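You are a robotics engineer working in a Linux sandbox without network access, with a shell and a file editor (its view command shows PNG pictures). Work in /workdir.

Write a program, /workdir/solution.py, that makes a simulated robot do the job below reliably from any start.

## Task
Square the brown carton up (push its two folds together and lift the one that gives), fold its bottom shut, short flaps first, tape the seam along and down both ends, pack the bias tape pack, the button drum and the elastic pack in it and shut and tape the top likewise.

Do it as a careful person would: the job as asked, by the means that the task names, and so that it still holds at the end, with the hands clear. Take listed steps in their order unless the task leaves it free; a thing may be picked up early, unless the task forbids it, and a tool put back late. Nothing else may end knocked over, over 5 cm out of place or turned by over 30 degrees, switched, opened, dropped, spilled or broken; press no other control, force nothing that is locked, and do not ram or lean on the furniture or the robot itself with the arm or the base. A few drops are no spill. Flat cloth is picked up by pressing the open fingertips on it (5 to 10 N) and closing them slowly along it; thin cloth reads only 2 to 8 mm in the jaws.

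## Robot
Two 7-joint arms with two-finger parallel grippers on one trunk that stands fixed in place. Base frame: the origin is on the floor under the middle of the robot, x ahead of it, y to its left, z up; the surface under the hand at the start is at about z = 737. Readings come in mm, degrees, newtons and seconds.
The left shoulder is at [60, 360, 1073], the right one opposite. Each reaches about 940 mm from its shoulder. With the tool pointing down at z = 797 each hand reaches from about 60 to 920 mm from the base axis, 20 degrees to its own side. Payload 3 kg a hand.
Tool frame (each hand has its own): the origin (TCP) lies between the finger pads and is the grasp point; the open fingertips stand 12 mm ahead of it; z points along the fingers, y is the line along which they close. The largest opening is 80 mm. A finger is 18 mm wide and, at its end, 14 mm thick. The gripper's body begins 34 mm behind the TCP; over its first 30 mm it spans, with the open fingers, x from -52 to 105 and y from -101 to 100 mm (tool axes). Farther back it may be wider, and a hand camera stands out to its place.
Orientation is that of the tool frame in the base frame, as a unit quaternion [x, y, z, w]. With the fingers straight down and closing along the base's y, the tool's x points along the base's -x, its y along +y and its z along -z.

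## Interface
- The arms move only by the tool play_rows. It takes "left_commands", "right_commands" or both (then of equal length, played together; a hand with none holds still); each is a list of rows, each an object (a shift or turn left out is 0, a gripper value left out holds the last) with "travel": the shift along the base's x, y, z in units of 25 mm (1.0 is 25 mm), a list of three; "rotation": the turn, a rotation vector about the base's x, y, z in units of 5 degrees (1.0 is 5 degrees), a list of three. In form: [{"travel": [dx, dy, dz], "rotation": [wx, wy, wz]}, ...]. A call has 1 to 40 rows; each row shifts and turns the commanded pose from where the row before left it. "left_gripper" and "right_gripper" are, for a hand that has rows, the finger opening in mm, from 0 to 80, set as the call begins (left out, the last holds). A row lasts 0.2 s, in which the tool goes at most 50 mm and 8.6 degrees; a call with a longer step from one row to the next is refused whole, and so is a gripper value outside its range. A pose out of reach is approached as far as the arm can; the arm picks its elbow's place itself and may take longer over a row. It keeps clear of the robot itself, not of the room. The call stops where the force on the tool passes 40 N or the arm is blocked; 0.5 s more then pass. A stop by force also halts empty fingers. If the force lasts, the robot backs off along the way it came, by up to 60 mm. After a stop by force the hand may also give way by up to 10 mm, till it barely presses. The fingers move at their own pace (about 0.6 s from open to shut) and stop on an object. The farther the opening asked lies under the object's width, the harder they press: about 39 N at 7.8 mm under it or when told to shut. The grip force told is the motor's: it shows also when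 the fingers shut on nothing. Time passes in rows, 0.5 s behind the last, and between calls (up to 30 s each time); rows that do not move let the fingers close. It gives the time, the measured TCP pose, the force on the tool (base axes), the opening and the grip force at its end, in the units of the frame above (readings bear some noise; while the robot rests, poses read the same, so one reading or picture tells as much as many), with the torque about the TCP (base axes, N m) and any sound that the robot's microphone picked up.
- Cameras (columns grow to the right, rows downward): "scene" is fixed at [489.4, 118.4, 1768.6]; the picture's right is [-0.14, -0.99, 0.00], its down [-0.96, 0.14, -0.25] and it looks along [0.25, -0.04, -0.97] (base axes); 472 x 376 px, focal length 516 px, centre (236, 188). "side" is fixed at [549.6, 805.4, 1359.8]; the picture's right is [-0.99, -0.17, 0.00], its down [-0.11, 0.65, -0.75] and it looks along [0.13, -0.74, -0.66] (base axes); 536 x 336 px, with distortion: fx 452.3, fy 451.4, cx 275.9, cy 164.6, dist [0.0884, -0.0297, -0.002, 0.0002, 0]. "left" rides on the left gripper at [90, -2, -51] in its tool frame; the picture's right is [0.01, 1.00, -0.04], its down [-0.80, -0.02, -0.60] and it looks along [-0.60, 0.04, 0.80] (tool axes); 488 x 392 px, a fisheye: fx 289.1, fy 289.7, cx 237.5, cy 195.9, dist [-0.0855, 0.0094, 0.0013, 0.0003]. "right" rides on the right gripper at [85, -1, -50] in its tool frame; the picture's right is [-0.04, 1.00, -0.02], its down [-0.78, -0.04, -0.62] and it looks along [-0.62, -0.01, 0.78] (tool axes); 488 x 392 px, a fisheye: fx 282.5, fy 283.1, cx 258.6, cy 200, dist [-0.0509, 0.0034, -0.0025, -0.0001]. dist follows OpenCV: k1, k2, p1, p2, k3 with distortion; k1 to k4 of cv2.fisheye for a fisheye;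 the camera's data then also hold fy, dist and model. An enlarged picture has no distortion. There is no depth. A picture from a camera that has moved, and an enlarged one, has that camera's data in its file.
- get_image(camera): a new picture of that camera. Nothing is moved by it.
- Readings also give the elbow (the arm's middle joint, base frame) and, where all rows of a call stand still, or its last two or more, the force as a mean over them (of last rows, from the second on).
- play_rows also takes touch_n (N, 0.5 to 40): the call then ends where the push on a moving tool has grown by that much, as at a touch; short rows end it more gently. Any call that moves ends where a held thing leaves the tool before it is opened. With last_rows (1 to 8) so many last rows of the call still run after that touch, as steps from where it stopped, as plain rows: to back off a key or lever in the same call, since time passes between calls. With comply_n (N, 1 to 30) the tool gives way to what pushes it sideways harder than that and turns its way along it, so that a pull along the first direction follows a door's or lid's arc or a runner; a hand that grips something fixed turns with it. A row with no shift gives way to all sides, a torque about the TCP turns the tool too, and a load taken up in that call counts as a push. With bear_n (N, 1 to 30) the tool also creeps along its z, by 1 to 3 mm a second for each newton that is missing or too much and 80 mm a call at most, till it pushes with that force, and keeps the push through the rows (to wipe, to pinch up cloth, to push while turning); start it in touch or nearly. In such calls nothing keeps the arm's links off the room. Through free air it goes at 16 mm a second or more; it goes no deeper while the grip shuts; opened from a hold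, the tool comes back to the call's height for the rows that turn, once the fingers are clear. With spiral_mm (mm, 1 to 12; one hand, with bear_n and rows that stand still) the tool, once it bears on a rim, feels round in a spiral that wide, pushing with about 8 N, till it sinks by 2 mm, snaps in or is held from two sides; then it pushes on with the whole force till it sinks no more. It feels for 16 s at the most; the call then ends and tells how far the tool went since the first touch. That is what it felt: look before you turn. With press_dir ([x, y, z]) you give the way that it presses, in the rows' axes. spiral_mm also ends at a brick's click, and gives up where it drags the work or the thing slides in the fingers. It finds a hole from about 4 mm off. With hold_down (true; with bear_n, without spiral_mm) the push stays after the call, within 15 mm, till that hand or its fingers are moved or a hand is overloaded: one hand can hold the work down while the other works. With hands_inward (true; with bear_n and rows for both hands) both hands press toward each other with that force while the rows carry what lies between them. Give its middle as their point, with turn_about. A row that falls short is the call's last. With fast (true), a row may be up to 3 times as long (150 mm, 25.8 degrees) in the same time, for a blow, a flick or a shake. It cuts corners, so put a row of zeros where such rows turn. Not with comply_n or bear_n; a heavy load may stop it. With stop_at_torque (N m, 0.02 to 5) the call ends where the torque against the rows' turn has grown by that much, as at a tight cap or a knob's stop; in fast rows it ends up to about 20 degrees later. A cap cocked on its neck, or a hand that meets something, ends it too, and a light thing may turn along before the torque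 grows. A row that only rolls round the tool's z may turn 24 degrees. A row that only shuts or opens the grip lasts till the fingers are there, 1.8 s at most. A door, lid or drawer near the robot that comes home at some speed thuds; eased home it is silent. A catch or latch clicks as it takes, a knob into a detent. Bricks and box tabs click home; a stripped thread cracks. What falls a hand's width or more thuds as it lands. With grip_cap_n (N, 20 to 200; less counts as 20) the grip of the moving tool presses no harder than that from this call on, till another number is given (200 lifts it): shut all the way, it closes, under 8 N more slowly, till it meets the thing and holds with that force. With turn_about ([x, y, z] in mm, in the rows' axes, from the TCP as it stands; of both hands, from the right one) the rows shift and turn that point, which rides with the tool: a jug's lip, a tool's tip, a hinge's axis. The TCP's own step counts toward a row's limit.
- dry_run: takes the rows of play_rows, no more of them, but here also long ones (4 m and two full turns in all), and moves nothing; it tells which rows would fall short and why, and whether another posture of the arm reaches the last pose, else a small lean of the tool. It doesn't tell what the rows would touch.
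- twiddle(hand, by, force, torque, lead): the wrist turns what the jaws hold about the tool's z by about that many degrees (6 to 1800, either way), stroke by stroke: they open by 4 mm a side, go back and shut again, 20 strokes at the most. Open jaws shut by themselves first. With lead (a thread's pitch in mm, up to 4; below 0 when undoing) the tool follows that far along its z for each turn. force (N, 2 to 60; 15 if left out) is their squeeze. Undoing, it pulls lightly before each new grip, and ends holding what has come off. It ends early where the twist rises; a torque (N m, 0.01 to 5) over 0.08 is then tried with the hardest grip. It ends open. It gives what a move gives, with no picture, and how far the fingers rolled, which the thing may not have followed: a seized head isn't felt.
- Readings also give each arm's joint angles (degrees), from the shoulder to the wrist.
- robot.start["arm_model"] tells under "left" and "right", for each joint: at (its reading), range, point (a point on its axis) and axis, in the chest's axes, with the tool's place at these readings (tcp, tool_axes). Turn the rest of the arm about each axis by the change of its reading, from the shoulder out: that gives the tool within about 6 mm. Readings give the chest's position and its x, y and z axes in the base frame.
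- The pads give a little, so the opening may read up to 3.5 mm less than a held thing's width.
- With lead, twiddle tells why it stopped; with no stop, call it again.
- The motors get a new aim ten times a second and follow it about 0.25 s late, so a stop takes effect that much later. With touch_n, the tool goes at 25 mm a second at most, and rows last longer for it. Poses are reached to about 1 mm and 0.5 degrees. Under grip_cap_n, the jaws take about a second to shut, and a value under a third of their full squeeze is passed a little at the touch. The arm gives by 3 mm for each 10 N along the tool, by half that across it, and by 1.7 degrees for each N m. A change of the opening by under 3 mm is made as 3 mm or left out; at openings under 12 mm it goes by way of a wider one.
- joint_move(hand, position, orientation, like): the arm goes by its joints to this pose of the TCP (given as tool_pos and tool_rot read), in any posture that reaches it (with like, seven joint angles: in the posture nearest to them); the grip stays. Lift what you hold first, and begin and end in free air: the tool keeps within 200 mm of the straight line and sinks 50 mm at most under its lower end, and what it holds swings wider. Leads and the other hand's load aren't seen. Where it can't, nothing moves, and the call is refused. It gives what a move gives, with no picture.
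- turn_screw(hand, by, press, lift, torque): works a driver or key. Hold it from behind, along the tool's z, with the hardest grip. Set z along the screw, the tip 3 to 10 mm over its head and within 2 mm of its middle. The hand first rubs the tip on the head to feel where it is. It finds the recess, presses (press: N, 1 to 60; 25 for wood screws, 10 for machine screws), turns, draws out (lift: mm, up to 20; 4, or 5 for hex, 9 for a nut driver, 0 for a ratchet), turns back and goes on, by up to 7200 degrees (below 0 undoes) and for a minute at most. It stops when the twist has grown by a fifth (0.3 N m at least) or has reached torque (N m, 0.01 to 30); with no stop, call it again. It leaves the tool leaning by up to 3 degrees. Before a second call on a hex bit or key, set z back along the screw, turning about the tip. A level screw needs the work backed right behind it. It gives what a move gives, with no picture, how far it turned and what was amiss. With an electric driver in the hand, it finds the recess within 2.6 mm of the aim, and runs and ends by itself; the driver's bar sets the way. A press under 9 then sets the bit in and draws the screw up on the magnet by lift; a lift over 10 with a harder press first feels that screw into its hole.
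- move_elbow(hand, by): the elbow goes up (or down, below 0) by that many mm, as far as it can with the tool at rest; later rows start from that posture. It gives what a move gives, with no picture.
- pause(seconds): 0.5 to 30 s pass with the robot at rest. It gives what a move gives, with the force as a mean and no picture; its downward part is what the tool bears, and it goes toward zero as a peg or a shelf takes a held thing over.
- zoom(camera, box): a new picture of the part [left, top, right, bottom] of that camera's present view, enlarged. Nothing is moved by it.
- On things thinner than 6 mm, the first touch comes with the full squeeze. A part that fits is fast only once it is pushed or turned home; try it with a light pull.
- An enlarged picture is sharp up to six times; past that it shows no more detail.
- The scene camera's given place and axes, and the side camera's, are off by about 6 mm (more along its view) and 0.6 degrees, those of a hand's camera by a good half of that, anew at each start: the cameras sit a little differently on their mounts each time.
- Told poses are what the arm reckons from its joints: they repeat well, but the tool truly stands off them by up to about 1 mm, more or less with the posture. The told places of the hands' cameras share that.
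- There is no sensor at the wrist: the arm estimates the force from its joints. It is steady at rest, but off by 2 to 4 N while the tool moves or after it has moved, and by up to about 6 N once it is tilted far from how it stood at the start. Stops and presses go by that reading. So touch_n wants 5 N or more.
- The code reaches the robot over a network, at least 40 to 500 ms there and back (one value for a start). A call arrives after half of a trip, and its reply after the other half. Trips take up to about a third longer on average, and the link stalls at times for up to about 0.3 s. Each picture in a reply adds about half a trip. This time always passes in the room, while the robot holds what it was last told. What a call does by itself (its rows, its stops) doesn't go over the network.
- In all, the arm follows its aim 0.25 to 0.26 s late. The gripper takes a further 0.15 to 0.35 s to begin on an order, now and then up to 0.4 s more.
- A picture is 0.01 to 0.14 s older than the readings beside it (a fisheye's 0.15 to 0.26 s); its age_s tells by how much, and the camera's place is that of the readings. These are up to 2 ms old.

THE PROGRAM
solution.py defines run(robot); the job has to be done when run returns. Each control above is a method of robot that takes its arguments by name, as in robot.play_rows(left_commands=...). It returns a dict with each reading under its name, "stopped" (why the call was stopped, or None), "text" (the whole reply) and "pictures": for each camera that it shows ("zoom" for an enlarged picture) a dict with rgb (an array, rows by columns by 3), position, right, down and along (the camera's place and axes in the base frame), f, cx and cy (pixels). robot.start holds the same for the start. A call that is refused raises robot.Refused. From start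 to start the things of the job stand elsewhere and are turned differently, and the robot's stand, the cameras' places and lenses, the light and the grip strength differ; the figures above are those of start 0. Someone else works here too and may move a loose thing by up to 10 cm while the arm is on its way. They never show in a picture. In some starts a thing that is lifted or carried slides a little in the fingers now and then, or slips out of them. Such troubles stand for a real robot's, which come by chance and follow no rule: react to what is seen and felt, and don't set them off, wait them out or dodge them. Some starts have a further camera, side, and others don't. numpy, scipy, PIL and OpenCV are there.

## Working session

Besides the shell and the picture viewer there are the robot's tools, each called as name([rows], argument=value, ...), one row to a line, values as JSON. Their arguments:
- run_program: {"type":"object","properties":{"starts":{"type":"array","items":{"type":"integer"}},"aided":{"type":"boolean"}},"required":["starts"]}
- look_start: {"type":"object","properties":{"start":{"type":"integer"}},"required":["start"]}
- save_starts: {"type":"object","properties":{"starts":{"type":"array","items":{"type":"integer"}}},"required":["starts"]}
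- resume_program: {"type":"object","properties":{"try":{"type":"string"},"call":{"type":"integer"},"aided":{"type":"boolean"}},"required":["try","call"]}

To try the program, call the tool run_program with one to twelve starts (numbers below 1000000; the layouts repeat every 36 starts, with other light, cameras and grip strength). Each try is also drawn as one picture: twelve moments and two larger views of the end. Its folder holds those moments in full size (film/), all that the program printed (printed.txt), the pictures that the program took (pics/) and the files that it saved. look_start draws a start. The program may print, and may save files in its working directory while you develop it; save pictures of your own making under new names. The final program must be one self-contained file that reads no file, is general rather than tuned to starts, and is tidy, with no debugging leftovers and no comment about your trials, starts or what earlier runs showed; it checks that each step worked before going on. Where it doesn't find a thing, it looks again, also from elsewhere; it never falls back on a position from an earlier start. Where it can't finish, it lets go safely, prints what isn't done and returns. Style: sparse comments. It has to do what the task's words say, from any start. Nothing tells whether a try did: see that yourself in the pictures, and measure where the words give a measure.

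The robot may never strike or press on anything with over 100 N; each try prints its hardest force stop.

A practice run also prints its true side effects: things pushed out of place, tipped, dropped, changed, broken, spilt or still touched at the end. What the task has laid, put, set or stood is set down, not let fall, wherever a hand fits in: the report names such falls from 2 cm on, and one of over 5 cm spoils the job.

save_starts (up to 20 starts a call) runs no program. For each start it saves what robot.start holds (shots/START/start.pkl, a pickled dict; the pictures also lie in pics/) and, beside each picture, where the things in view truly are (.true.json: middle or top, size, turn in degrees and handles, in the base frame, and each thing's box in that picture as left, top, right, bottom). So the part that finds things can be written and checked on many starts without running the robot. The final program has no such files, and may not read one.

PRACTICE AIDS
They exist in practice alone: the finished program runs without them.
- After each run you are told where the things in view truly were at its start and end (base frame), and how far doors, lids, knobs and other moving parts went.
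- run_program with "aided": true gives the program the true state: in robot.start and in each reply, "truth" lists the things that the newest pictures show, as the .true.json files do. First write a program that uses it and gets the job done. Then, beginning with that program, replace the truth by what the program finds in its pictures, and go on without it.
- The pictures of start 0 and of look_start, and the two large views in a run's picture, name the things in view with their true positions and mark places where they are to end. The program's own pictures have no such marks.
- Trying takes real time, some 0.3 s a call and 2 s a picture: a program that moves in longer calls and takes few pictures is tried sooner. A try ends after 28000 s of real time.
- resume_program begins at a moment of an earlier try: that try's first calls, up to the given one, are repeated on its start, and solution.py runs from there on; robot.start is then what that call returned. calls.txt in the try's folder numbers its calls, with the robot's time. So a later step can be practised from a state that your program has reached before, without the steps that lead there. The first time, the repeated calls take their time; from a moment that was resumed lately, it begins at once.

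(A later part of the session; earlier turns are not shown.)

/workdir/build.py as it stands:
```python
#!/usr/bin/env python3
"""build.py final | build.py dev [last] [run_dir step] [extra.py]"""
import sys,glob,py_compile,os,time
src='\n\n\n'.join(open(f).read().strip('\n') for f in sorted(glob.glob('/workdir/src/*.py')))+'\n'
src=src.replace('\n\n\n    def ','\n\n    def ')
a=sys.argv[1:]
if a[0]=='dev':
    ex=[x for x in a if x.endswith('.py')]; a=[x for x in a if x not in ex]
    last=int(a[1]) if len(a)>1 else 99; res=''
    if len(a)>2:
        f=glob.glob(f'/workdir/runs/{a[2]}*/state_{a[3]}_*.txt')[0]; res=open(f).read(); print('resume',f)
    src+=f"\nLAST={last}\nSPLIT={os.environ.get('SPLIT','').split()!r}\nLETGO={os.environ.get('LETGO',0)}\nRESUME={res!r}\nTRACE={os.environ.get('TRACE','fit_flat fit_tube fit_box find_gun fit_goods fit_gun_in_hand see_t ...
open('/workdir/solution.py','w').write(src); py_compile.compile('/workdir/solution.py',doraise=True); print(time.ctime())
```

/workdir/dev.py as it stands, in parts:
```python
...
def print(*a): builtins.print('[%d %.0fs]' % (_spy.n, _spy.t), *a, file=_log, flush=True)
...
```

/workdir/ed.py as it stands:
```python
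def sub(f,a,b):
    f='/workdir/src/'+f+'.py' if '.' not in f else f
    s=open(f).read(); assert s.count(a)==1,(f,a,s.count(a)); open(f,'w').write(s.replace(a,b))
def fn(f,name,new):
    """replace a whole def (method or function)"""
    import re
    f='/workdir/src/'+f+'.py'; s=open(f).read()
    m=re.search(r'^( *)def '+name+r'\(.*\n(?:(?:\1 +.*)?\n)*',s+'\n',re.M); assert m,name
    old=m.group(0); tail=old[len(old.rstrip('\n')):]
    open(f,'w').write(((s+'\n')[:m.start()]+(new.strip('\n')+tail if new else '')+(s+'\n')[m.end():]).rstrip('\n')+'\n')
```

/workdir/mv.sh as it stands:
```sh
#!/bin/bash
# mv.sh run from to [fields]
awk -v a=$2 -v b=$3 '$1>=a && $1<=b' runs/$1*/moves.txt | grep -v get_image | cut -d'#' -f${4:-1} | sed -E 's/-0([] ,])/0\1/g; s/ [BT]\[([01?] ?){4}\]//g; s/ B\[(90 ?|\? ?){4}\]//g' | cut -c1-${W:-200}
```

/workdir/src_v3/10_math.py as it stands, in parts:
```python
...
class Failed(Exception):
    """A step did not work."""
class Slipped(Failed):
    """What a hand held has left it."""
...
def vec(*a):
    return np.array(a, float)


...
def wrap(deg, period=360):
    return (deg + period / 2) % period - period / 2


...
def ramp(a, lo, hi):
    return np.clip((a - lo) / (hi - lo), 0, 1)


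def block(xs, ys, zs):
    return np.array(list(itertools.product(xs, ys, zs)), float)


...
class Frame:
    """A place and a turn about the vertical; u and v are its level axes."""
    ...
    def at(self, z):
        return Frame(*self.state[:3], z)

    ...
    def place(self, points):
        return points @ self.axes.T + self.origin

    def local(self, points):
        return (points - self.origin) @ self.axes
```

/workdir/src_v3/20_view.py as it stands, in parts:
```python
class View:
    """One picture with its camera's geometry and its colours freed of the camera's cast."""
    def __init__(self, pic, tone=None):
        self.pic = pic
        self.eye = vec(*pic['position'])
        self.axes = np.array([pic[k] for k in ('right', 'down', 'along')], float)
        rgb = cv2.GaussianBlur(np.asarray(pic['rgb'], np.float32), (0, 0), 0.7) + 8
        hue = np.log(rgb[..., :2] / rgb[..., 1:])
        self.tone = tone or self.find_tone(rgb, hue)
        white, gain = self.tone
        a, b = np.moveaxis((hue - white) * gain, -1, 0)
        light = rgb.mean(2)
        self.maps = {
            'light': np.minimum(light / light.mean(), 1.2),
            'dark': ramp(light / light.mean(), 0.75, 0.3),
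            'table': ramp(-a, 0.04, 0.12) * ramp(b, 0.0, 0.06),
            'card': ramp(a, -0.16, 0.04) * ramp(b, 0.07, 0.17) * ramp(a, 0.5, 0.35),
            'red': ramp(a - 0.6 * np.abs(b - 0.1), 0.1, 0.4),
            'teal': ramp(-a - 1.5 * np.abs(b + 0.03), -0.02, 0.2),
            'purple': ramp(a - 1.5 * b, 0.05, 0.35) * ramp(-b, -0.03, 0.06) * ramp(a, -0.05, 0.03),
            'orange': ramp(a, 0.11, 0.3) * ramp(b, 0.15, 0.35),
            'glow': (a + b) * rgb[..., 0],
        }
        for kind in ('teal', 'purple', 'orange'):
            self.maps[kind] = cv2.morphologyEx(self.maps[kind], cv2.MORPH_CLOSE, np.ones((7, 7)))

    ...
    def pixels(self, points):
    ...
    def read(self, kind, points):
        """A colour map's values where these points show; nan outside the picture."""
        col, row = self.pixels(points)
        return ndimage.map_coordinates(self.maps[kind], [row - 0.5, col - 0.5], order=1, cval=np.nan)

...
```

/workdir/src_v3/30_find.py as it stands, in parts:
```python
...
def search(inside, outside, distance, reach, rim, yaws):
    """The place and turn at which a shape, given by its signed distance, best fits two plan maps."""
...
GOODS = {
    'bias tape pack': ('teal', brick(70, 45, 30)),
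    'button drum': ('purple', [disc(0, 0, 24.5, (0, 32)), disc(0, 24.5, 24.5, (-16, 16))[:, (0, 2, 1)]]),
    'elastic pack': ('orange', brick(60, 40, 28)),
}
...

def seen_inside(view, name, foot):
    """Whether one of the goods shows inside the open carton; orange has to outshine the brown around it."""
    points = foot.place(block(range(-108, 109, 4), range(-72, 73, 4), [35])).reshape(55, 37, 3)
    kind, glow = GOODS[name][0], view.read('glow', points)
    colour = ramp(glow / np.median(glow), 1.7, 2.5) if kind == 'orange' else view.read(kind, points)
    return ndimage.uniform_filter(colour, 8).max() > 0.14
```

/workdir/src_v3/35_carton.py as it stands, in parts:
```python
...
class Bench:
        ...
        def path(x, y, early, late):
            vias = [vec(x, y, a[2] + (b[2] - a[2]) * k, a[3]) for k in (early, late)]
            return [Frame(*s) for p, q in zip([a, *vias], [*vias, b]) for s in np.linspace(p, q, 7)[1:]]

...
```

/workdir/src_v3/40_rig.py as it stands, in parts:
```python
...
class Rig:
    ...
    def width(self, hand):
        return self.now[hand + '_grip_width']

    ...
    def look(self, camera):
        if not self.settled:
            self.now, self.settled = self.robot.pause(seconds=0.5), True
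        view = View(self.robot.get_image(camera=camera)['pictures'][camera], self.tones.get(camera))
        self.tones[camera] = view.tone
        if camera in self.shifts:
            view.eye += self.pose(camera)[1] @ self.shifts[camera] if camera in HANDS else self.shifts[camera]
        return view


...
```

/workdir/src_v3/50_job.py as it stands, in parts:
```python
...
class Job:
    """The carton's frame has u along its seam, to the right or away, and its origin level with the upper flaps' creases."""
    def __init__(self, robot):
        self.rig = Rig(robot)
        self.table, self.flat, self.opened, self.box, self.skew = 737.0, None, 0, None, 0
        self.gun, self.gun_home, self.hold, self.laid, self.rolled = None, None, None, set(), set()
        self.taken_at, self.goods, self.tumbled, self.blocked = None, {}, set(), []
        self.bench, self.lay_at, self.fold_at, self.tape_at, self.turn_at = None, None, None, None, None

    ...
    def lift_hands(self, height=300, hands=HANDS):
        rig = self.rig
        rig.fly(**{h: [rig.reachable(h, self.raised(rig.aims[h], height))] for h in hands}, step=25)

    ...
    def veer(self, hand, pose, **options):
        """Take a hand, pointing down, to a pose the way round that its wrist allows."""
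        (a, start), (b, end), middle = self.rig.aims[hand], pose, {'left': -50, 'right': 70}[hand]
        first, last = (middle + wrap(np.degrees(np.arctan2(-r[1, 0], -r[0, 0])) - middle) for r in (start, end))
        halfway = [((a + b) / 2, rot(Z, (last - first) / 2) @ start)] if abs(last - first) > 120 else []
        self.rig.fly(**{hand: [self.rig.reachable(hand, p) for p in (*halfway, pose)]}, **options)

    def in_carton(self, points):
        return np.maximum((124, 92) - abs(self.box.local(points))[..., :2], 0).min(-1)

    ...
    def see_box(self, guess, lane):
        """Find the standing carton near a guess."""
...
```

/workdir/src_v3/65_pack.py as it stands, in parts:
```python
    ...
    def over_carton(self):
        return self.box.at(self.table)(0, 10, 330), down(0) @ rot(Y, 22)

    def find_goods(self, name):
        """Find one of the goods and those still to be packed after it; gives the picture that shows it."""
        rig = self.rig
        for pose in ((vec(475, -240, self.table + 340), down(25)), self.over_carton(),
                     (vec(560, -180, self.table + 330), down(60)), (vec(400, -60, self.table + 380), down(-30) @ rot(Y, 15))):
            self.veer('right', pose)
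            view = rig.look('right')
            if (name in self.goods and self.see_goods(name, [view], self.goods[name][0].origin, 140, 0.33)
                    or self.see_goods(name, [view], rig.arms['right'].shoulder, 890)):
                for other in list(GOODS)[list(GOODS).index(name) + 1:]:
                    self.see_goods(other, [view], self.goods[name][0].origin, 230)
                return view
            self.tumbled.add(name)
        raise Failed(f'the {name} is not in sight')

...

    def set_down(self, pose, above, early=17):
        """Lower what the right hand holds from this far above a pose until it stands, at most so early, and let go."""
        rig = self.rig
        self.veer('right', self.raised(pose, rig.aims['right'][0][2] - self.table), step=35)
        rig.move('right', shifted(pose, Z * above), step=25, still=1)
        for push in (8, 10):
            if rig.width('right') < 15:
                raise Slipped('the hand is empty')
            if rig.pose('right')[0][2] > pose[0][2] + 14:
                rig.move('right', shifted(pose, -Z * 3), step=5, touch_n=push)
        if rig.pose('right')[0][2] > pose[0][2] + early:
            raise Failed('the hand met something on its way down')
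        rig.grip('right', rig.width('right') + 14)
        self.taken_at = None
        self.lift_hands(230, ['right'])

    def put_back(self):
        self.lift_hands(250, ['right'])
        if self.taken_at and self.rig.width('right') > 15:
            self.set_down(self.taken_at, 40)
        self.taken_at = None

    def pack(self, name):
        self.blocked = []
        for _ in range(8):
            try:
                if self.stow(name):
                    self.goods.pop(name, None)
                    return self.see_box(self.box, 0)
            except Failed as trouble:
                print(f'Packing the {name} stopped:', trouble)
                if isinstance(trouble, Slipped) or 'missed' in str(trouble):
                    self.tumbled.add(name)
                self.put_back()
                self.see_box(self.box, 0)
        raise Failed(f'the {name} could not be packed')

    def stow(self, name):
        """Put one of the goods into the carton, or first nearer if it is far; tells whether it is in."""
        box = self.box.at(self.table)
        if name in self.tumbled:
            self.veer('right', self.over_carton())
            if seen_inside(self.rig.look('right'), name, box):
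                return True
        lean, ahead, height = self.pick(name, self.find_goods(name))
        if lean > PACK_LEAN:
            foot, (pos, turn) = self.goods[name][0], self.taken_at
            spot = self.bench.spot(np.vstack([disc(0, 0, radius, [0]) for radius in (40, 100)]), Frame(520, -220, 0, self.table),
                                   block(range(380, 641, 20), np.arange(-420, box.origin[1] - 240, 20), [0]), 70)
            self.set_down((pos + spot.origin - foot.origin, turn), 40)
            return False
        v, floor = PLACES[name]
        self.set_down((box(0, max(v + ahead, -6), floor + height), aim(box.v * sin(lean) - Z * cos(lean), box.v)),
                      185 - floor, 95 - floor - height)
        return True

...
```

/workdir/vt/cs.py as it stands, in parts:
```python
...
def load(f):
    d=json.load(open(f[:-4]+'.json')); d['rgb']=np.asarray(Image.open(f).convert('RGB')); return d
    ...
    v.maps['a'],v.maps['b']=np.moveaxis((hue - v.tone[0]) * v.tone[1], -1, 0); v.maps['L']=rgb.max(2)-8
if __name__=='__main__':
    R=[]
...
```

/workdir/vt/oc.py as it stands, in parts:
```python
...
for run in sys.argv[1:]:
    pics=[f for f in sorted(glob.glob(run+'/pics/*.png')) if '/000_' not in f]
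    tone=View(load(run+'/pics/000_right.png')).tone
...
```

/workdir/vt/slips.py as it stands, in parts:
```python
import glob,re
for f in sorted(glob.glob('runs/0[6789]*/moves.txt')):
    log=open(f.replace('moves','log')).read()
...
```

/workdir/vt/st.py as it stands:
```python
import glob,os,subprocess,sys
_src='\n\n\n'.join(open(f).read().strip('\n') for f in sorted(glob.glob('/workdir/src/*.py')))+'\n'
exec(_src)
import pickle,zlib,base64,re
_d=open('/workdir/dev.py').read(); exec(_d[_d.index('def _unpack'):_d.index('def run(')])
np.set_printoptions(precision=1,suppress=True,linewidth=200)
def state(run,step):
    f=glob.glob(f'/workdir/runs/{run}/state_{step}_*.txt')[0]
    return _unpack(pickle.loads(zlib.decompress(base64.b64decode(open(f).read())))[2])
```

View /workdir/m.png

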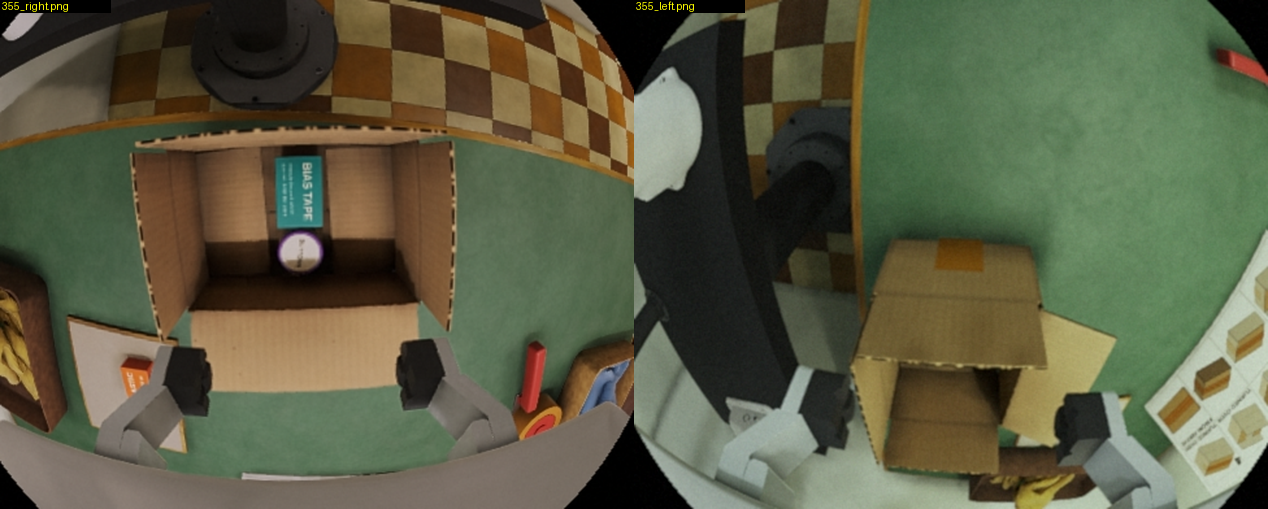

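```bash
cd /workdir && ls runs/*/inside.pkl | wc -l; ls runs/*/inside.pkl | head -30 | tr '\n' ' '; python3 - <<'E'
import glob,json,numpy as np,os
# all right-camera pictures taken from the over_carton pose
out=[]
for f in sorted(glob.glob('/workdir/runs/0[6-9]*/pics/*_right.json')+glob.glob('/workdir/runs/1*/pics/*_right.json')):
    if '.true' in f: continue
    try: c=json.load(open(f))
    except Exception: continue
    if 'along' not in c: print(c.keys()); break
    a=np.array(c['along']); p=c['position']
    if a[2]<-0.94 and abs(a[1])<0.08 and a[0]>0.15 and 1050<p[2]<1200: out.append(f)
print(len(out)); print([o[14:-11] for o in out])
json.dump(out,open('/tmp/over.json','w'))
E
./mv.sh 100_start111 296 300 1,3 | cut -c1-260; ./mv.sh 100_start108 297 302 1,3 | cut -c1-260;  ./mv.sh 100_start104 231 236 1,3 | cut -c1-260
```

```text
9
runs/089_start56/inside.pkl runs/089_start61/inside.pkl runs/089_start64/inside.pkl runs/089_start65/inside.pkl runs/089_start67/inside.pkl runs/089_start68/inside.pkl runs/089_start69/inside.pkl runs/089_start71/inside.pkl runs/089_start72/inside.pkl 33
['089_start56/pics/352', '089_start61/pics/319', '089_start64/pics/319', '089_start67/pics/316', '089_start68/pics/303', '089_start69/pics/308', '089_start71/pics/307', '089_start72/pics/301', '092_start103/pics/316', '092_start112/pics/303', '092_start70/pics/251', '093_start75/pics/308', '093_start77/pics/271', '093_start77/pics/291', '093_start77/pics/310', '093_start77/pics/329', '093_start77/pics/349', '093_start77/pics/368', '093_start77/pics/387', '093_start78/pics/303', '093_start78/pics/324', '093_start80/pics/317', '093_start80/pics/335', '093_start80/pics/354', '093_start80/pics/378', '093_start80/pics/408', '093_start81/pics/313', '093_start82/pics/258', '093_start82/pics/307',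 '094_start53/pics/295', '094_start90/pics/313', '100_start104/pics/286', '100_start108/pics/355']
296 pick L 470,334,1043 F0,-1,1 w60 R 760,-144,780 F-1,2,2 w42 W88 T[0 0 0 -64] box 470,100,795 y90 t90  # tape 444,101,762 y0 t0 | button 512,102,761 y-163 t0 | elastic 750,-135,769 y-45 t0 
297 lift_hands L 470,334,1043 F0,-1,1 w60 R 760,-144,969 F0,2,0 w42 W88 T[0 0 0 -64] box 470,100,795 y90 t90  # tape 444,101,762 y0 t0 | button 512,102,761 y-163 t0 | elastic 750,-134,957 y-45 t0 
298 veer L 470,335,1043 F0,-1,2 w60 R 617,-25,970 F-2,2,2 w0 W88 T[0 0 0 -64] box 470,100,795 y90 t90 heard: thud | stopped in row 6 (right hand): the held thing left the tool # tape 444,101,762 y0 t0
299 lift_hands L 470,335,1043 F0,-1,1 w60 R 618,-25,992 F-1,1,0 w0 W88 T[0 0 0 -64] box 470,100,795 y90 t90  # tape 444,101,762 y0 t0 | button 512,102,761 y-163 t0 | elastic 640,-65,757 y-2 t0 
300 watch L 470,335,1043 F-1,0,0 w60 R 470,-136,1043 F1,2,1 w0 W88 T[0 0 0 -64] box 470,100,795 y90 t90  # tape 444,101,762 y0 t0 | button 512,102,761 y-163 t0 | elastic 640,-65,757 y-2 t0 
297 veer L 468,334,1037 F1,1,-1 w60 R 780,-142,864 F0,0,1 w60 W88 T[0 0 0 -64] box 469,98,789 y90 t90  # tape 445,100,757 y-1 t0 | button 509,99,758 y-8 t0 | elastic 765,-140,764 y176 t0 
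298 pick L 468,334,1037 F1,0,-1 w60 R 780,-141,806 F1,1,0 w60 W88 T[0 0 0 -64] box 469,98,789 y90 t90  # tape 445,100,757 y-1 t0 | button 509,99,758 y-8 t0 | elastic 690,-130,764 y177 t0 
299 pick L 468,334,1037 F1,0,-1 w60 R 780,-142,774 F1,0,0 w60 W88 T[0 0 0 -64] box 469,98,789 y90 t90  # tape 445,100,757 y-1 t0 | button 509,99,758 y-8 t0 | elastic 690,-130,764 y177 t0 
300 pick L 468,334,1037 F2,0,-1 w60 R 780,-142,774 F1,0,0 w0 W88 T[0 0 0 -64] box 469,98,789 y90 t90  # tape 445,100,757 y-1 t0 | button 509,99,758 y-8 t0 | elastic 690,-130,764 y177 t0 
301 pick L 468,334,1037 F2,0,-1 w60 R 780,-142,774 F2,0,0 w61 W88 T[0 0 0 -64] box 469,98,789 y90 t90  # tape 445,100,757 y-1 t0 | button 509,99,758 y-8 t0 | elastic 690,-130,764 y177 t0 
302 lift_hands L 468,334,1037 F2,0,-1 w60 R 780,-142,983 F1,-1,0 w61 W88 T[0 0 0 -64] box 469,98,789 y90 t90  # tape 445,100,757 y-1 t0 | button 509,99,758 y-8 t0 | elastic 690,-130,764 y177 t0 
231 veer L 470,330,1040 F0,0,0 w60 R 740,-233,872 F-1,1,1 w69 W88 T[0 0 0 -64] box 470,97,793 y90 t90  # tape 444,98,759 y180 t0 | button 741,-231,767 y164 t0 | elastic 639,-205,766 y-64 t0 
232 pick L 470,330,1040 F0,0,0 w60 R 740,-233,814 F-3,1,0 w69 W88 T[0 0 0 -64] box 470,97,793 y90 t90  # tape 444,98,759 y180 t0 | button 710,-174,767 y166 t0 | elastic 639,-205,766 y-64 t0 
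233 pick L 470,330,1040 F0,0,0 w60 R 740,-233,782 F-1,0,1 w69 W88 T[0 0 0 -64] box 470,97,793 y90 t90  # tape 444,98,759 y180 t0 | button 710,-174,767 y166 t0 | elastic 639,-205,766 y-64 t0 
234 pick L 470,330,1040 F-1,0,0 w60 R 740,-233,782 F-1,-1,1 w0 W88 T[0 0 0 -64] box 470,97,793 y90 t90  # tape 444,98,759 y180 t0 | button 710,-174,767 y166 t0 | elastic 639,-205,766 y-64 t0 
235 pick L 470,330,1040 F0,0,0 w60 R 740,-233,782 F-1,-1,1 w70 W88 T[0 0 0 -64] box 470,97,793 y90 t90  # tape 444,98,759 y180 t0 | button 710,-174,767 y166 t0 | elastic 639,-205,766 y-64 t0 
236 lift_hands L 470,330,1040 F1,0,0 w60 R 740,-233,987 F0,0,-2 w70 W88 T[0 0 0 -64] box 470,97,793 y90 t90  # tape 444,98,759 y180 t0 | button 710,-174,767 y166 t0 | elastic 639,-205,766 y-64 t0 
```

```bash
cd /workdir && cat > vt/in2.py <<'E'
from st import *
import json
from PIL import Image
def samples():
    fs=[]
    for f in sorted(glob.glob('/workdir/runs/0[6-9]*/pics/*_right.json')+glob.glob('/workdir/runs/1*/pics/*_right.json')):
        c=json.load(open(f)); a=np.array(c['along']); p=c['position']
        if a[2]<-0.94 and abs(a[1])<0.08 and a[0]>0.15 and 1050<p[2]<1200: fs.append(f)
    for f in fs:
        run=os.path.dirname(os.path.dirname(f)); c=json.load(open(f)); c['rgb']=np.array(Image.open(f[:-4]+'png').convert('RGB'))
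        if not os.path.exists(run+'/moves.txt'): continue
        pics=[p for p in sorted(glob.glob(run+'/pics/*.png')) if '/000_' not in p]; k=pics.index(f[:-4]+'png')
        lines=open(run+'/moves.txt').read().split('\n'); idx=[i for i,l in enumerate(lines) if 'get_image' in l][k]
        l=[l for l in lines[:idx] if 'elastic' in l][-1]
        box=re.search(r'box (\d+),(-?\d+),(\d+) y(-?\d+)',l).groups()
        th={n:vec(*map(float,re.search(n+r' (-?\d+),(-?\d+),(\d+)',l.split('#')[2]).groups())) for n in ('tape','button','elastic')}
        j=state(os.path.basename(run),9); v=View(c,j.rig.tones['right'])
        yield f[14:-11],v,Frame(float(box[0]),float(box[1]),-90+wrap(float(box[3])+90,180),j.table),th
if __name__=='__main__':
    S=list(samples()); pickle.dump([(n,v.pic,v.tone,b.state,th) for n,v,b,th in S],open('/tmp/in2.pkl','wb'))
    tiles=[]
    for n,v,b,th in S:
        P=b.place(block(range(-120,121,2),range(-84,85,2),[35])).reshape(121,85,3); c,r=v.pixels(P)
        t=cv2.remap(v.pic['rgb'],c.T.astype('f4'),r.T.astype('f4'),cv2.INTER_LINEAR); t=cv2.resize(t,None,fx=1.6,fy=1.6)
        e=b.local(th['elastic']); cv2.putText(t,n[:3]+' '+n[9:12]+(' IN' if abs(e[0])<112 and abs(e[1])<77 else ''),(2,12),0,0.45,(255,255,0)); tiles.append(t)
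    while len(tiles)%7: tiles.append(tiles[0]*0)
    Image.fromarray(np.vstack([np.hstack(tiles[i:i+7]) for i in range(0,len(tiles),7)])).save('/workdir/m.png')
E
PYTHONPATH=$PYTHONPATH:vt python3 vt/in2.py
```

```text
(no output)
```

View /workdir/m.png

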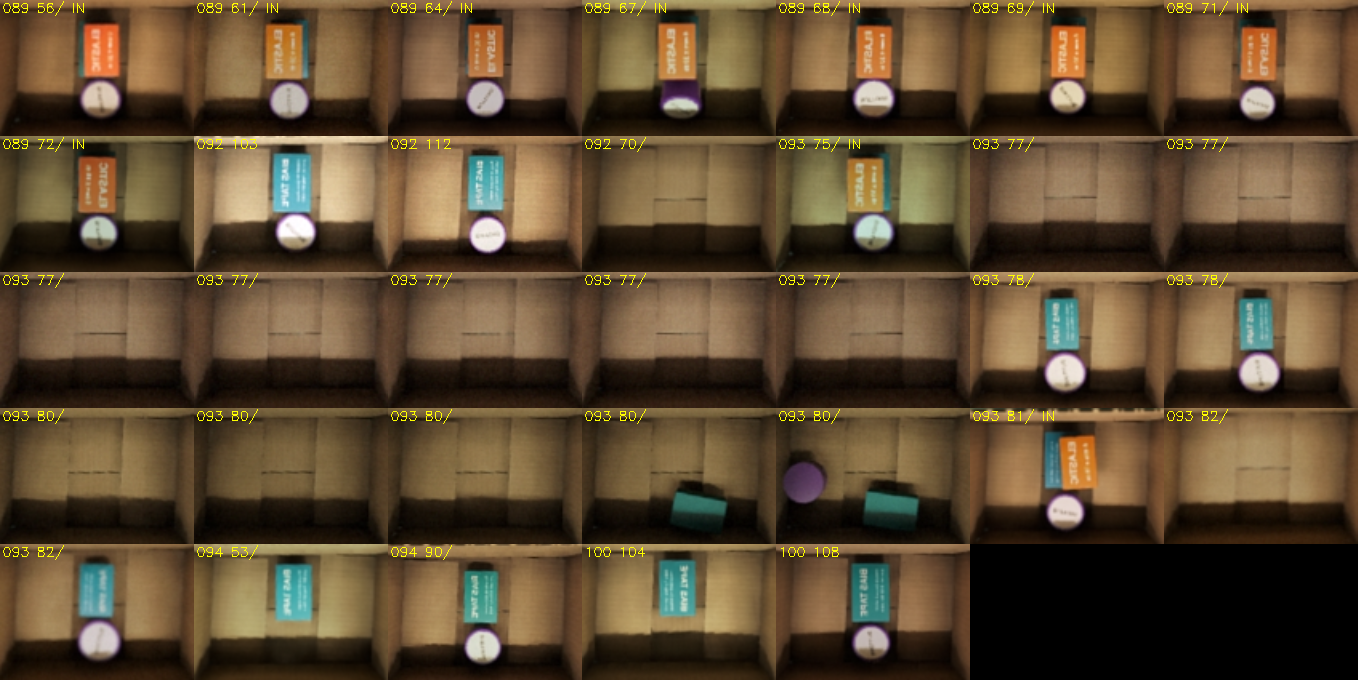

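```bash
cd /workdir && sed -i 's/a\[2\]<-0.94 and abs(a\[1\])<0.08 and a\[0\]>0.15/a[2]<-0.93 and abs(a[1])<0.12 and a[0]>0.12/' vt/in2.py && PYTHONPATH=$PYTHONPATH:vt python3 vt/in2.py && cat > /tmp/e.py <<'E'
from st import *
seen=set()
for n,pic,tone,st,th in pickle.load(open('/tmp/in2.pkl','rb')):
    v=View(pic,tone); b=Frame(*st); e=b.local(th['elastic']); inn=abs(e[0])<112 and abs(e[1])<77
    if (n[:12],inn) in seen: continue
    seen.add((n[:12],inn))
    rgb = cv2.GaussianBlur(np.asarray(pic['rgb'], np.float32), (0, 0), 0.7) + 8
    A,B=np.moveaxis((np.log(rgb[..., :2] / rgb[..., 1:])-tone[0])*tone[1],-1,0)
    v.maps.update(a=A,b=B,ab=A+B)
    P=b.place(block(range(-108,109,4),range(-72,73,4),[35])).reshape(55,37,3)
    a,ab,g=(v.read(k,P) for k in ('a','ab','glow'))
    f=lambda m: ndimage.percentile_filter(m,60,7).max()
    print(n[:12],'IN ' if inn else '   ','old %.2f'%ndimage.uniform_filter(ramp(g/np.median(g),1.7,2.5),8).max(),'a med %.2f +%.2f'%(np.median(a),f(a-np.median(a))),'ab med %.2f +%.2f'%(np.median(ab),f(ab-np.median(ab))),'gain %.2f'%tone[1],
      ' '.join('%s %.2f'%(k[0]+'+-'[not(abs(b.local(th[t])[:2])<(112,77)).all()],ndimage.uniform_filter(v.read(k,P),8).max()) for k,t in (('teal','tape'),('purple','button'))))
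E
PYTHONPATH=$PYTHONPATH:vt python3 /tmp/e.py
```

```text
089_start56/ IN  old 0.88 a med 0.20 +0.35 ab med 0.45 +0.51 gain 0.76 t+ 0.09 p+ 0.31
089_start61/ IN  old 0.74 a med 0.19 +0.20 ab med 0.48 +0.66 gain 0.75 t+ 0.22 p+ 0.29
089_start64/ IN  old 0.86 a med 0.20 +0.23 ab med 0.42 +0.56 gain 0.75 t+ 0.06 p+ 0.28
089_start65/ IN  old 0.62 a med 0.23 +0.19 ab med 0.61 +0.50 gain 0.91 t+ 0.01 p+ 0.26
089_start67/ IN  old 0.82 a med 0.21 +0.44 ab med 0.53 +0.61 gain 0.93 t+ 0.10 p+ 0.82
089_start68/ IN  old 0.77 a med 0.21 +0.25 ab med 0.50 +0.61 gain 0.81 t+ 0.05 p+ 0.30
089_start69/ IN  old 0.82 a med 0.18 +0.30 ab med 0.46 +0.71 gain 0.78 t+ 0.21 p+ 0.38
089_start71/ IN  old 0.78 a med 0.20 +0.24 ab med 0.45 +0.57 gain 0.77 t+ 0.12 p+ 0.28
089_start72/ IN  old 0.88 a med 0.24 +0.46 ab med 0.56 +0.69 gain 0.99 t+ 0.03 p+ 0.33
092_start103     old 0.00 a med 0.23 +0.21 ab med 0.54 +0.48 gain 1.30 t+ 1.00 p+ 0.39
092_start112     old 0.00 a med 0.17 +0.17 ab med 0.41 +0.30 gain 0.75 t+ 1.00 p+ 0.31
092_start70/     old 0.00 a med 0.16 +0.10 ab med 0.39 +0.23 gain 0.75 t- 0.00 p- 0.00
093_start75/ IN  old 0.75 a med 0.25 +0.28 ab med 0.67 +0.78 gain 1.12 t+ 0.23 p+ 0.32
093_start77/     old 0.00 a med 0.21 +0.14 ab med 0.44 +0.29 gain 0.89 t- 0.00 p- 0.00
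093_start78/     old 0.00 a med 0.26 +0.18 ab med 0.66 +0.33 gain 1.22 t+ 1.00 p+ 0.32
093_start80/     old 0.00 a med 0.16 +0.10 ab med 0.40 +0.18 gain 0.78 t- 0.00 p- 0.00
093_start81/ IN  old 0.84 a med 0.19 +0.21 ab med 0.50 +0.72 gain 0.79 t+ 0.60 p+ 0.30
093_start82/     old 0.00 a med 0.21 +0.19 ab med 0.57 +0.45 gain 0.92 t- 0.00 p- 0.00
093_start88/ IN  old 0.70 a med 0.28 +0.30 ab med 0.77 +0.70 gain 1.02 t+ 0.11 p+ 0.30
094_start53/     old 0.00 a med 0.19 +0.16 ab med 0.54 +0.34 gain 0.89 t+ 1.00 p- 0.00
094_start90/     old 0.00 a med 0.34 +0.22 ab med 0.72 +0.33 gain 1.21 t+ 1.00 p+ 0.35
094_start95/     old 0.02 a med 0.32 +0.20 ab med 0.71 +0.42 gain 1.30 t+ 1.00 p- 0.00
100_start104     old 0.00 a med 0.26 +0.17 ab med 0.74 +0.47 gain 1.30 t+ 1.00 p- 0.00
100_start108     old 0.28 a med 0.20 +0.14 ab med 0.47 +0.21 gain 0.80 t+ 1.00 p+ 0.34
100_start111     old 0.62 a med 0.21 +0.11 ab med 0.48 +0.18 gain 0.75 t+ 1.00 p+ 0.34
```

```bash
cd /workdir && grep -n "glow" src/* && cat > /tmp/e.py <<'E'
from ed import *
sub('20_view', "'glow': (a + b) * rgb[..., 0],", "'warm': 0.6 * (a + b),")
s=open('src/30_find.py').read(); s=s[:s.index('def seen_inside')]+'''def inside_colours(view, foot):
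    """How much of the colour of each of the goods shows over the carton's floor; card is near to orange, but less warm."""
    points = foot.place(block(range(-108, 109, 4), range(-72, 73, 4), [35])).reshape(55, 37, 3)
    return {name: view.read('warm' if kind == 'orange' else kind, points) for name, (kind, _) in GOODS.items()}
'''
open('src/30_find.py','w').write(s)
sub('65_pack', '''    def find_goods(self, name):''', '''    def look_inside(self):
        self.veer('right', self.over_carton())
        return inside_colours(self.rig.look('right'), self.box.at(self.table))

    def lies_inside(self, name):
        """Whether a patch of its colour shows that the empty carton did not have."""
        return ndimage.uniform_filter(self.look_inside()[name] - ndimage.maximum_filter(self.empty[name], 3), 8).max() > 0.14

    def find_goods(self, name):''')
fn('65_pack','pack','''    def pack(self, name):
        self.blocked, self.empty = [], self.empty or self.look_inside()
        for _ in range(8):
            try:
                packed, lost = self.stow(name), False
            except Failed as trouble:
                print(f'Packing the {name} stopped:', trouble)
                packed, lost = False, self.taken_at and not self.put_back()
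                if lost or 'missed' in str(trouble):
                    self.tumbled.add(name)
                self.lift_hands(250, ['right'])
            self.see_box(self.box, 0)
            if packed or lost and self.lies_inside(name):
                del self.goods[name]
                return
        raise Failed(f'the {name} could not be packed')
''')
fn('65_pack','put_back','''    def put_back(self):
        """Set what the right hand carries back where it was; tells whether it was still in the fingers."""
        self.lift_hands(250, ['right'])
        try:
            self.check_load()
            self.set_down(self.taken_at, 40)
            return True
        except Slipped:
            self.taken_at = None
            return False
''')
sub('65_pack','''            if rig.width('right') < 15:
                raise Slipped('the hand is empty')
''','''            self.check_load()
''')
sub('65_pack','''    def set_down(self''','''    def check_load(self):
        if self.rig.width('right') < 15:
            raise Slipped('the hand is empty')

    def set_down(self''')
sub('65_pack','''        if name in self.tumbled:
            self.veer('right', self.over_carton())
            if seen_inside(self.rig.look('right'), name, box):
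                return True
''','')
sub('50_job',"self.taken_at, self.goods, self.tumbled, self.blocked = None, {}, set(), []","self.empty, self.taken_at, self.goods, self.tumbled, self.blocked = None, None, {}, set(), []")
E
PYTHONPATH=$PYTHONPATH:. python3 /tmp/e.py && cat > /tmp/e.py <<'E'
from st import *
ref={}
for n,pic,tone,st,th in pickle.load(open('/tmp/in2.pkl','rb')):
    v=View(pic,tone); b=Frame(*st); c=inside_colours(v,b)
    r=ref.setdefault(n[:12],c)
    if r is not c: print(n,['%.2f'%ndimage.uniform_filter(c[k]-ndimage.maximum_filter(r[k],3),8).max() for k in c])
E
PYTHONPATH=$PYTHONPATH:vt python3 /tmp/e.py; ./mv.sh 100_start113 33 39 1,2 | cut -c1-250;  ./mv.sh 100_start105 240 245 1,2 | cut -c1-270
```

```text
src/20_view.py:23:            'glow': (a + b) * rgb[..., 0],
src/30_find.py:170:    kind, glow = GOODS[name][0], view.read('glow', points)
src/30_find.py:171:    colour = ramp(glow / np.median(glow), 1.7, 2.5) if kind == 'orange' else view.read(kind, points)
093_start77/pics/291 ['0.00', '0.01', '-0.01']
093_start77/pics/310 ['0.00', '0.05', '-0.00']
093_start77/pics/329 ['0.00', '0.00', '-0.00']
093_start77/pics/349 ['0.00', '0.00', '-0.00']
093_start77/pics/368 ['0.00', '0.01', '-0.01']
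093_start77/pics/387 ['0.00', '0.03', '-0.00']
093_start78/pics/324 ['0.00', '0.00', '-0.01']
093_start80/pics/335 ['0.00', '0.01', '-0.00']
093_start80/pics/354 ['0.00', '0.00', '-0.00']
093_start80/pics/378 ['1.00', '0.05', '-0.00']
093_start80/pics/408 ['1.00', '1.00', '-0.00']
093_start82/pics/307 ['1.00', '0.33', '0.02']
094_start95/pics/327 ['0.00', '0.00', '-0.01']
33 open_tube L 486,270,754 F0,0,-1 w40 R 490,-144,755 F0,0,2 w40 W2 flat 489,62,743 y-91 t0  # 2,24,6,146,-15,10,-66 20,28,5,138,-9,14,-58 
34 open_tube L 485,256,754 F-2,20,2 w40 R 491,-131,757 F2,-19,-1 w40 W2 flat 490,62,743 y-90 t0  # 5,25,6,146,-16,11,-64 22,28,5,137,-9,16,-55 
35 open_tube L 485,257,754 F-2,24,2 w40 R 491,-126,798 F1,-24,2 w40 W2 flat 493,65,755 y-89 t7  # 5,25,6,146,-16,11,-64 20,22,7,138,-8,21,-56 
36 open_tube L 485,261,754 F0,14,1 w40 R 490,-123,798 F1,-16,2 w40 W2 flat 493,68,756 y-89 t7  # 4,25,6,146,-16,10,-64 21,22,7,138,-8,21,-56 
37 open_tube L 485,269,754 F0,4,0 w40 R 492,-103,859 F1,-5,0 w40 W2 flat 493,79,773 y-89 t16 stopped in row 10 (right hand): the force on the tool passed its limit at 41 N  # 4,24,5,146,-16,10,-64 20,
38 open_tube L 486,263,754 F-1,24,2 w40 R 493,-108,860 F0,-19,5 w40 W2 flat 494,73,773 y-89 t16  # 4,25,6,146,-16,10,-64 20,14,10,137,-5,31,-57 
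39 square L 486,255,754 F0,0,0 w40 R 493,-171,868 F0,2,-1 w40 W2 flat 494,59,743 y-89 t0  # 4,25,7,146,-15,10,-64 15,9,8,142,-3,29,-65 
240 veer L 470,333,1048 F-1,1,-1 w60 R 511,97,976 F-1,-2,0 w45 W88 T[0 0 0 -64] box 470,99,800 y90 t90  # 4,-22,0,146,0,57,-86 28,20,20,108,-17,49,-122 
241 set_down L 470,333,1048 F-1,1,-1 w60 R 510,98,959 F-1,-2,1 w45 W88 T[0 0 0 -64] box 470,99,800 y90 t90  # 4,-22,0,146,0,57,-86 28,22,20,109,-18,47,-122 
242 set_down L 470,333,1048 F0,0,-1 w60 R 511,98,785 F1,-2,2 w45 W88 T[0 0 0 -97] box 470,99,800 y90 t90 the right forearm leant on something, up to 4 N # 4,-22,0,146,0,57,-86 34,40,12,108,-27,30,-113
243 set_down L 470,333,1048 F-1,1,-1 w60 R 511,98,785 F-2,1,2 w59 W88 T[0 0 0 -97] box 470,99,800 y90 t90 the right forearm leant on something, up to 6 N # 4,-22,0,145,0,57,-86 34,40,12,108,-27,30,-11
244 lift_hands L 471,333,1048 F-1,1,-1 w60 R 510,98,976 F0,0,1 w59 W88 T[0 0 0 -64] box 470,99,800 y90 t90 the right forearm leant on something, up to 7 N # 4,-22,0,145,0,57,-86 27,20,21,108,-17,49,-1
245 watch L 470,333,1048 F-1,0,-1 w60 R 471,-136,1045 F0,1,1 w59 W88 T[0 0 0 -64] box 470,99,800 y90 t90  # 4,-22,0,145,0,57,-86 17,-12,11,136,4,56,-64 
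```

```bash
cd /workdir && cat exp/inject.py exp/ends.py; sed -n 1,100p dev.py
```

```text
_ga = Spy.__getattr__
_rnd = np.random.default_rng(); _left = {'left': 2, 'right': 2}
def _ga2(s, name):
    call = _ga(s, name)
    if name != 'play_rows': return call
    def play(**k):
        f = sys._getframe(1)
        while f and not isinstance(f.f_locals.get('self'), Job): f = f.f_back
        job = f and f.f_locals['self']
        for h, held, rate in (('left', job and job.hold is not None, 1 / 450), ('right', job and job.taken_at is not None, 1 / 170)):
            rows = k.get(h + '_commands')
            if held and rows and _left[h] and job.rig.width(h) > 15 and h + '_gripper' not in k and job.rig.pose(h)[0][2] > job.table + 40:
                n = int(_rnd.exponential(1 / rate)) + 1
                if n > len(rows): continue
                _left[h] -= 1
                r = call(**{a: b[:n] if a.endswith('commands') else b for a, b in k.items()})
                if r['stopped']: return r
                print('INJECT', f.f_code.co_name, f.f_back.f_code.co_name, _g(job.box.local(vec(*r[h + '_tool_pos']))))
                for w in (min(job.rig.width(h) + 7, 80), 0):
                    r = call(**{h + '_commands': [{'travel': [0, 0, 0]}] * 4, h + '_gripper': w})
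                return {**r, 'stopped': 'the held thing left the tool', 'text': r['text'] + '\nthe held thing left the tool'}
        return call(**k)
    return play
Spy.__getattr__ = _ga2

def extra(job):
    from PIL import Image
    rig, box = job.rig, job.box
    out = []
    rig.swing('left', (box(190, 0, 160), down(box.yaw - 180)))
    rig.move('left', (box(190, 0, 50), down(box.yaw - 180)))
    out.append(rig.look('left').pic['rgb'])
    rig.move('left', (box(190, 250, 200), down(box.yaw - 140)))
    rig.swing('right', (box(-165, 0, 160), down(box.yaw)))
    rig.move('right', (box(-165, 0, 50), down(box.yaw)))
    out.append(rig.look('right').pic['rgb'])
    Image.fromarray(np.hstack([np.asarray(o)[70:330, 130:380] for o in out])).save('ends.png')


# ---- development wrapper ----
import builtins, pickle, base64, zlib, sys, traceback, time
np.set_printoptions(precision=1, suppress=True, linewidth=200)
_log = open('log.txt', 'w'); _moves = open('moves.txt', 'w')
def _g(v, p='%.0f'): return ','.join(p % x for x in v)
class Spy:
    def __init__(s, robot, n=0):
        s.r = robot; s.start = robot.start; s.Refused = robot.Refused; s.n = n; s.T = {}; s.t = 0; s.take(robot.start); s.rig = None
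    def take(s, r):
        s.fresh = set(); s.t = r.get('time_s', s.t)
        for t in r.get('truth') or []: s.T[t['name']] = t; s.fresh.add(t['name'])
    def ang(s, n):
        n = 'brown carton ' + n
        return '%.0f' % s.T[n]['now'] if n in s.fresh else '?'
    def truth(s):
        if not s.fresh: return ''
        o = 'W%s B[%s] T[%s]' % (s.ang('left wall') if s.ang('left wall') != '?' else s.ang('right wall'), *[' '.join(s.ang('%s %s flap' % (a, e)) for a in ('left', 'right', 'front', 'back')) for e in ('bottom', 'top')])
        c = s.T['brown carton'] if 'brown carton' in s.fresh else None
        if c:
            a = c['yaw']
            if c['tilt'] < 30: o += ' flat %s y%.0f t%.0f' % (_g(vec(*c['centre']) + 75 * vec(cos(a), sin(a), 0)), a, c['tilt'])
            elif 'brown carton back wall' in s.fresh: o += ' box %s y%.0f t%.0f' % (_g((vec(*c['centre']) + s.T['brown carton back wall']['centre']) / 2), a, c['tilt'])
            else: o += ' front %s y%.0f t%.0f' % (_g(c['centre']), a, c['tilt'])
        return o
    def things(s):
        return ' | '.join('%s %s y%.0f t%.0f' % (n.split()[-2], _g(s.T[n]['centre']), s.T[n]['yaw'], s.T[n]['tilt']) for n in ('red tape gun', *GOODS) if n in s.fresh)
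    def inhand(s, r):
        if 'red tape gun' not in s.fresh or not 15 < r['left_grip_width'] < 40: return ''
        g = s.T['red tape gun']; P = vec(*r['left_tool_pos']); R = Rotation.from_quat(r['left_tool_rot']).as_matrix()
        c, h = (vec(*g['centre']) - P) @ R, (vec(*g['handles'][0]) - P) @ R
        return 'c%s h%s piv%.0f pry%.0f M%s' % (_g(c), _g(h), np.degrees(np.arctan2((c - h)[2], -(c - h)[0])), np.degrees(np.arcsin(unit(c - h)[1])), _g(vec(*r['left_ft_torque']) @ R * 100))
    def __getattr__(s, name):
        def call(**k):
            f = sys._getframe(1)
            while f and not (isinstance(f.f_locals.get('self'), Job) and f.f_code.co_name not in ('insist', 'travel')): f = f.f_back
            where = f.f_code.co_name if f else ''
            try: r = getattr(s.r, name)(**k)
            except s.Refused as e:
                print('REFUSED', where, name, e); raise
            s.n += 1; s.take(r)
            if 'left_tool_pos' in r:
                hs = ' '.join('%s %s F%s w%.0f' % (h[0].upper(), _g(r[h + '_tool_pos']), _g(r[h + '_wrist_force']), r[h + '_grip_width']) for h in HANDS)
                extra = ' | '.join(l for l in r['text'].split('\n') if not l.startswith(('left_', 'right_', 'left joints', 'right joints', 'time_s', 'chest', 'stops so far', 'hardest', 'truth')))
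                extra = extra.replace('the force on the tool changed by as much as was asked', 'touch').split('; the commanded')[0].split('(the readings')[0]
                if name != 'pause': builtins.print(s.n, where, hs, s.truth(), extra, '#', *[_g(r[h + '_joint angles']) for h in HANDS], '#', s.things(), '#', s.inhand(r), file=_moves, flush=True)
                if extra and name != 'pause' and not extra.rstrip().endswith(('touch', 'rip', 'snap')) and 'mean' not in extra: print('>>', where, extra)
            else: builtins.print(s.n, where, name, k.get('camera'), file=_moves, flush=True)
            return {k: v for k, v in r.items() if k != 'truth'}
        return call
def print(*a): builtins.print('[%d %.0fs]' % (_spy.n, _spy.t), *a, file=_log, flush=True)
def _show(x):
    if isinstance(x, Frame): return '(%s)' % _g(x.state, '%.1f')
    if isinstance(x, (tuple, list)): return ' '.join(map(_show, x))
    if isinstance(x, np.ndarray) and x.ndim == 2: return _g(np.ptp(x, axis=0))
    if isinstance(x, float): return '%.2f' % x
    return str(x).replace('\n', '')
def _trace(name):
    f = globals()[name]
    def g(*a, **k):
        r = f(*a, **k); print('  ', name, *[x for x in a if isinstance(x, str)], _show(r), '~', _spy.things() if 'g' in name.split('_')[1][0] else _spy.truth()); return r
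    globals()[name] = g
for _n in TRACE:
    if _n in globals(): _trace(_n)
_go = Rig.go
def _split(self, left=(), right=(), **k):
    f = sys._getframe(1)
    while f and f.f_code.co_name not in SPLIT: f = f.f_back
    n = max(len(left), len(right))
    if not f or n < 2: return _go(self, left, right, **k)
    for i in range(n):
        if _go(self, *[[p[min(i, len(p) - 1)]] if p else () for p in (left, right)], **k): return True
        k.pop('opening', None)
    return False
Rig.go = _split
def _pack(x):
    if isinstance(x, (Frame, Bench, Arm, Rig, Job)): return ('@' + type(x).__name__, {k: _pack(v) for k, v in x.__dict__.items() if k not in ('robot', 'now')})
    if isinstance(x, dict): return {k: _pack(v) for k, v in x.items()}
    if isinstance(x, (list, tuple)): return type(x)(_pack(v) for v in x)
    if isinstance(x, View): return None
    if isinstance(x, np.ndarray) and x.size > 9999: return x.round().astype(np.float32)
    return x
def _unpack(x):
    if isinstance(x, tuple) and len(x) == 2 and isinstance(x[0], str) and x[0][:1] == '@':
        o = object.__new__(globals()[x[0][1:]]); o.__dict__.update(_unpack(x[1])); return o
    if isinstance(x, dict): return {k: _unpack(v) for k, v in x.items()}
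    if isinstance(x, (list, tuple)): return type(x)(_unpack(v) for v in x)
    return x
def run(robot):
    global _spy
    if RESUME:
        first, n, state = pickle.loads(zlib.decompress(base64.b64decode(RESUME)))
        _spy = Spy(robot, n); old = _unpack(state); now = robot.start if 'left_tool_pos' in robot.start else _spy.pause(seconds=0.5)
        init = Rig.__init__; Rig.__init__ = lambda s, r: None; job = Job(_spy); job.__dict__.update(old.__dict__); job.rig.robot = _spy; job.rig.now = now; job.bench.free = job.bench.free.astype(bool)
        for h in HANDS:
            if norm(job.rig.aims[h][0] - job.rig.pose(h)[0]) > 12: print('DIVERGED', h, job.rig.aims[h][0], job.rig.pose(h)[0]); job.rig.aims[h] = job.rig.pose(h)
    else:
        first = 0; _spy = Spy(robot); job = Job(_spy)
    t0 = time.time()
```

```bash
cd /workdir && sed -e "s/_left = {'left': 2, 'right': 2}/_left = {'left': 0, 'right': 2}/; s#1 / 170#1 / 25#; s/job.rig.pose(h)\[0\]\[2\] > job.table + 40/job.rig.pose(h)[0][2] > job.table + 150/" exp/inject.py > exp/inject2.py && cat >> exp/inject2.py <<'E'
_pk = Job.pack
def _pack2(self, name):
    _pk(self, name)
    now = self.look_inside()
    print('INSIDE', *['%.2f%s' % (ndimage.uniform_filter(now[n] - ndimage.maximum_filter(self.empty[n], 3), 8).max(), '+' if self.in_carton(vec(*_spy.T[n]['centre'])) > 12 else '-') for n in GOODS])
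Job.pack = _pack2
E
TRACE=none LETGO=1 ./build.py dev 11 exp/inject2.py
```

```text
Tue Jan  5 01:07:02 2027
```

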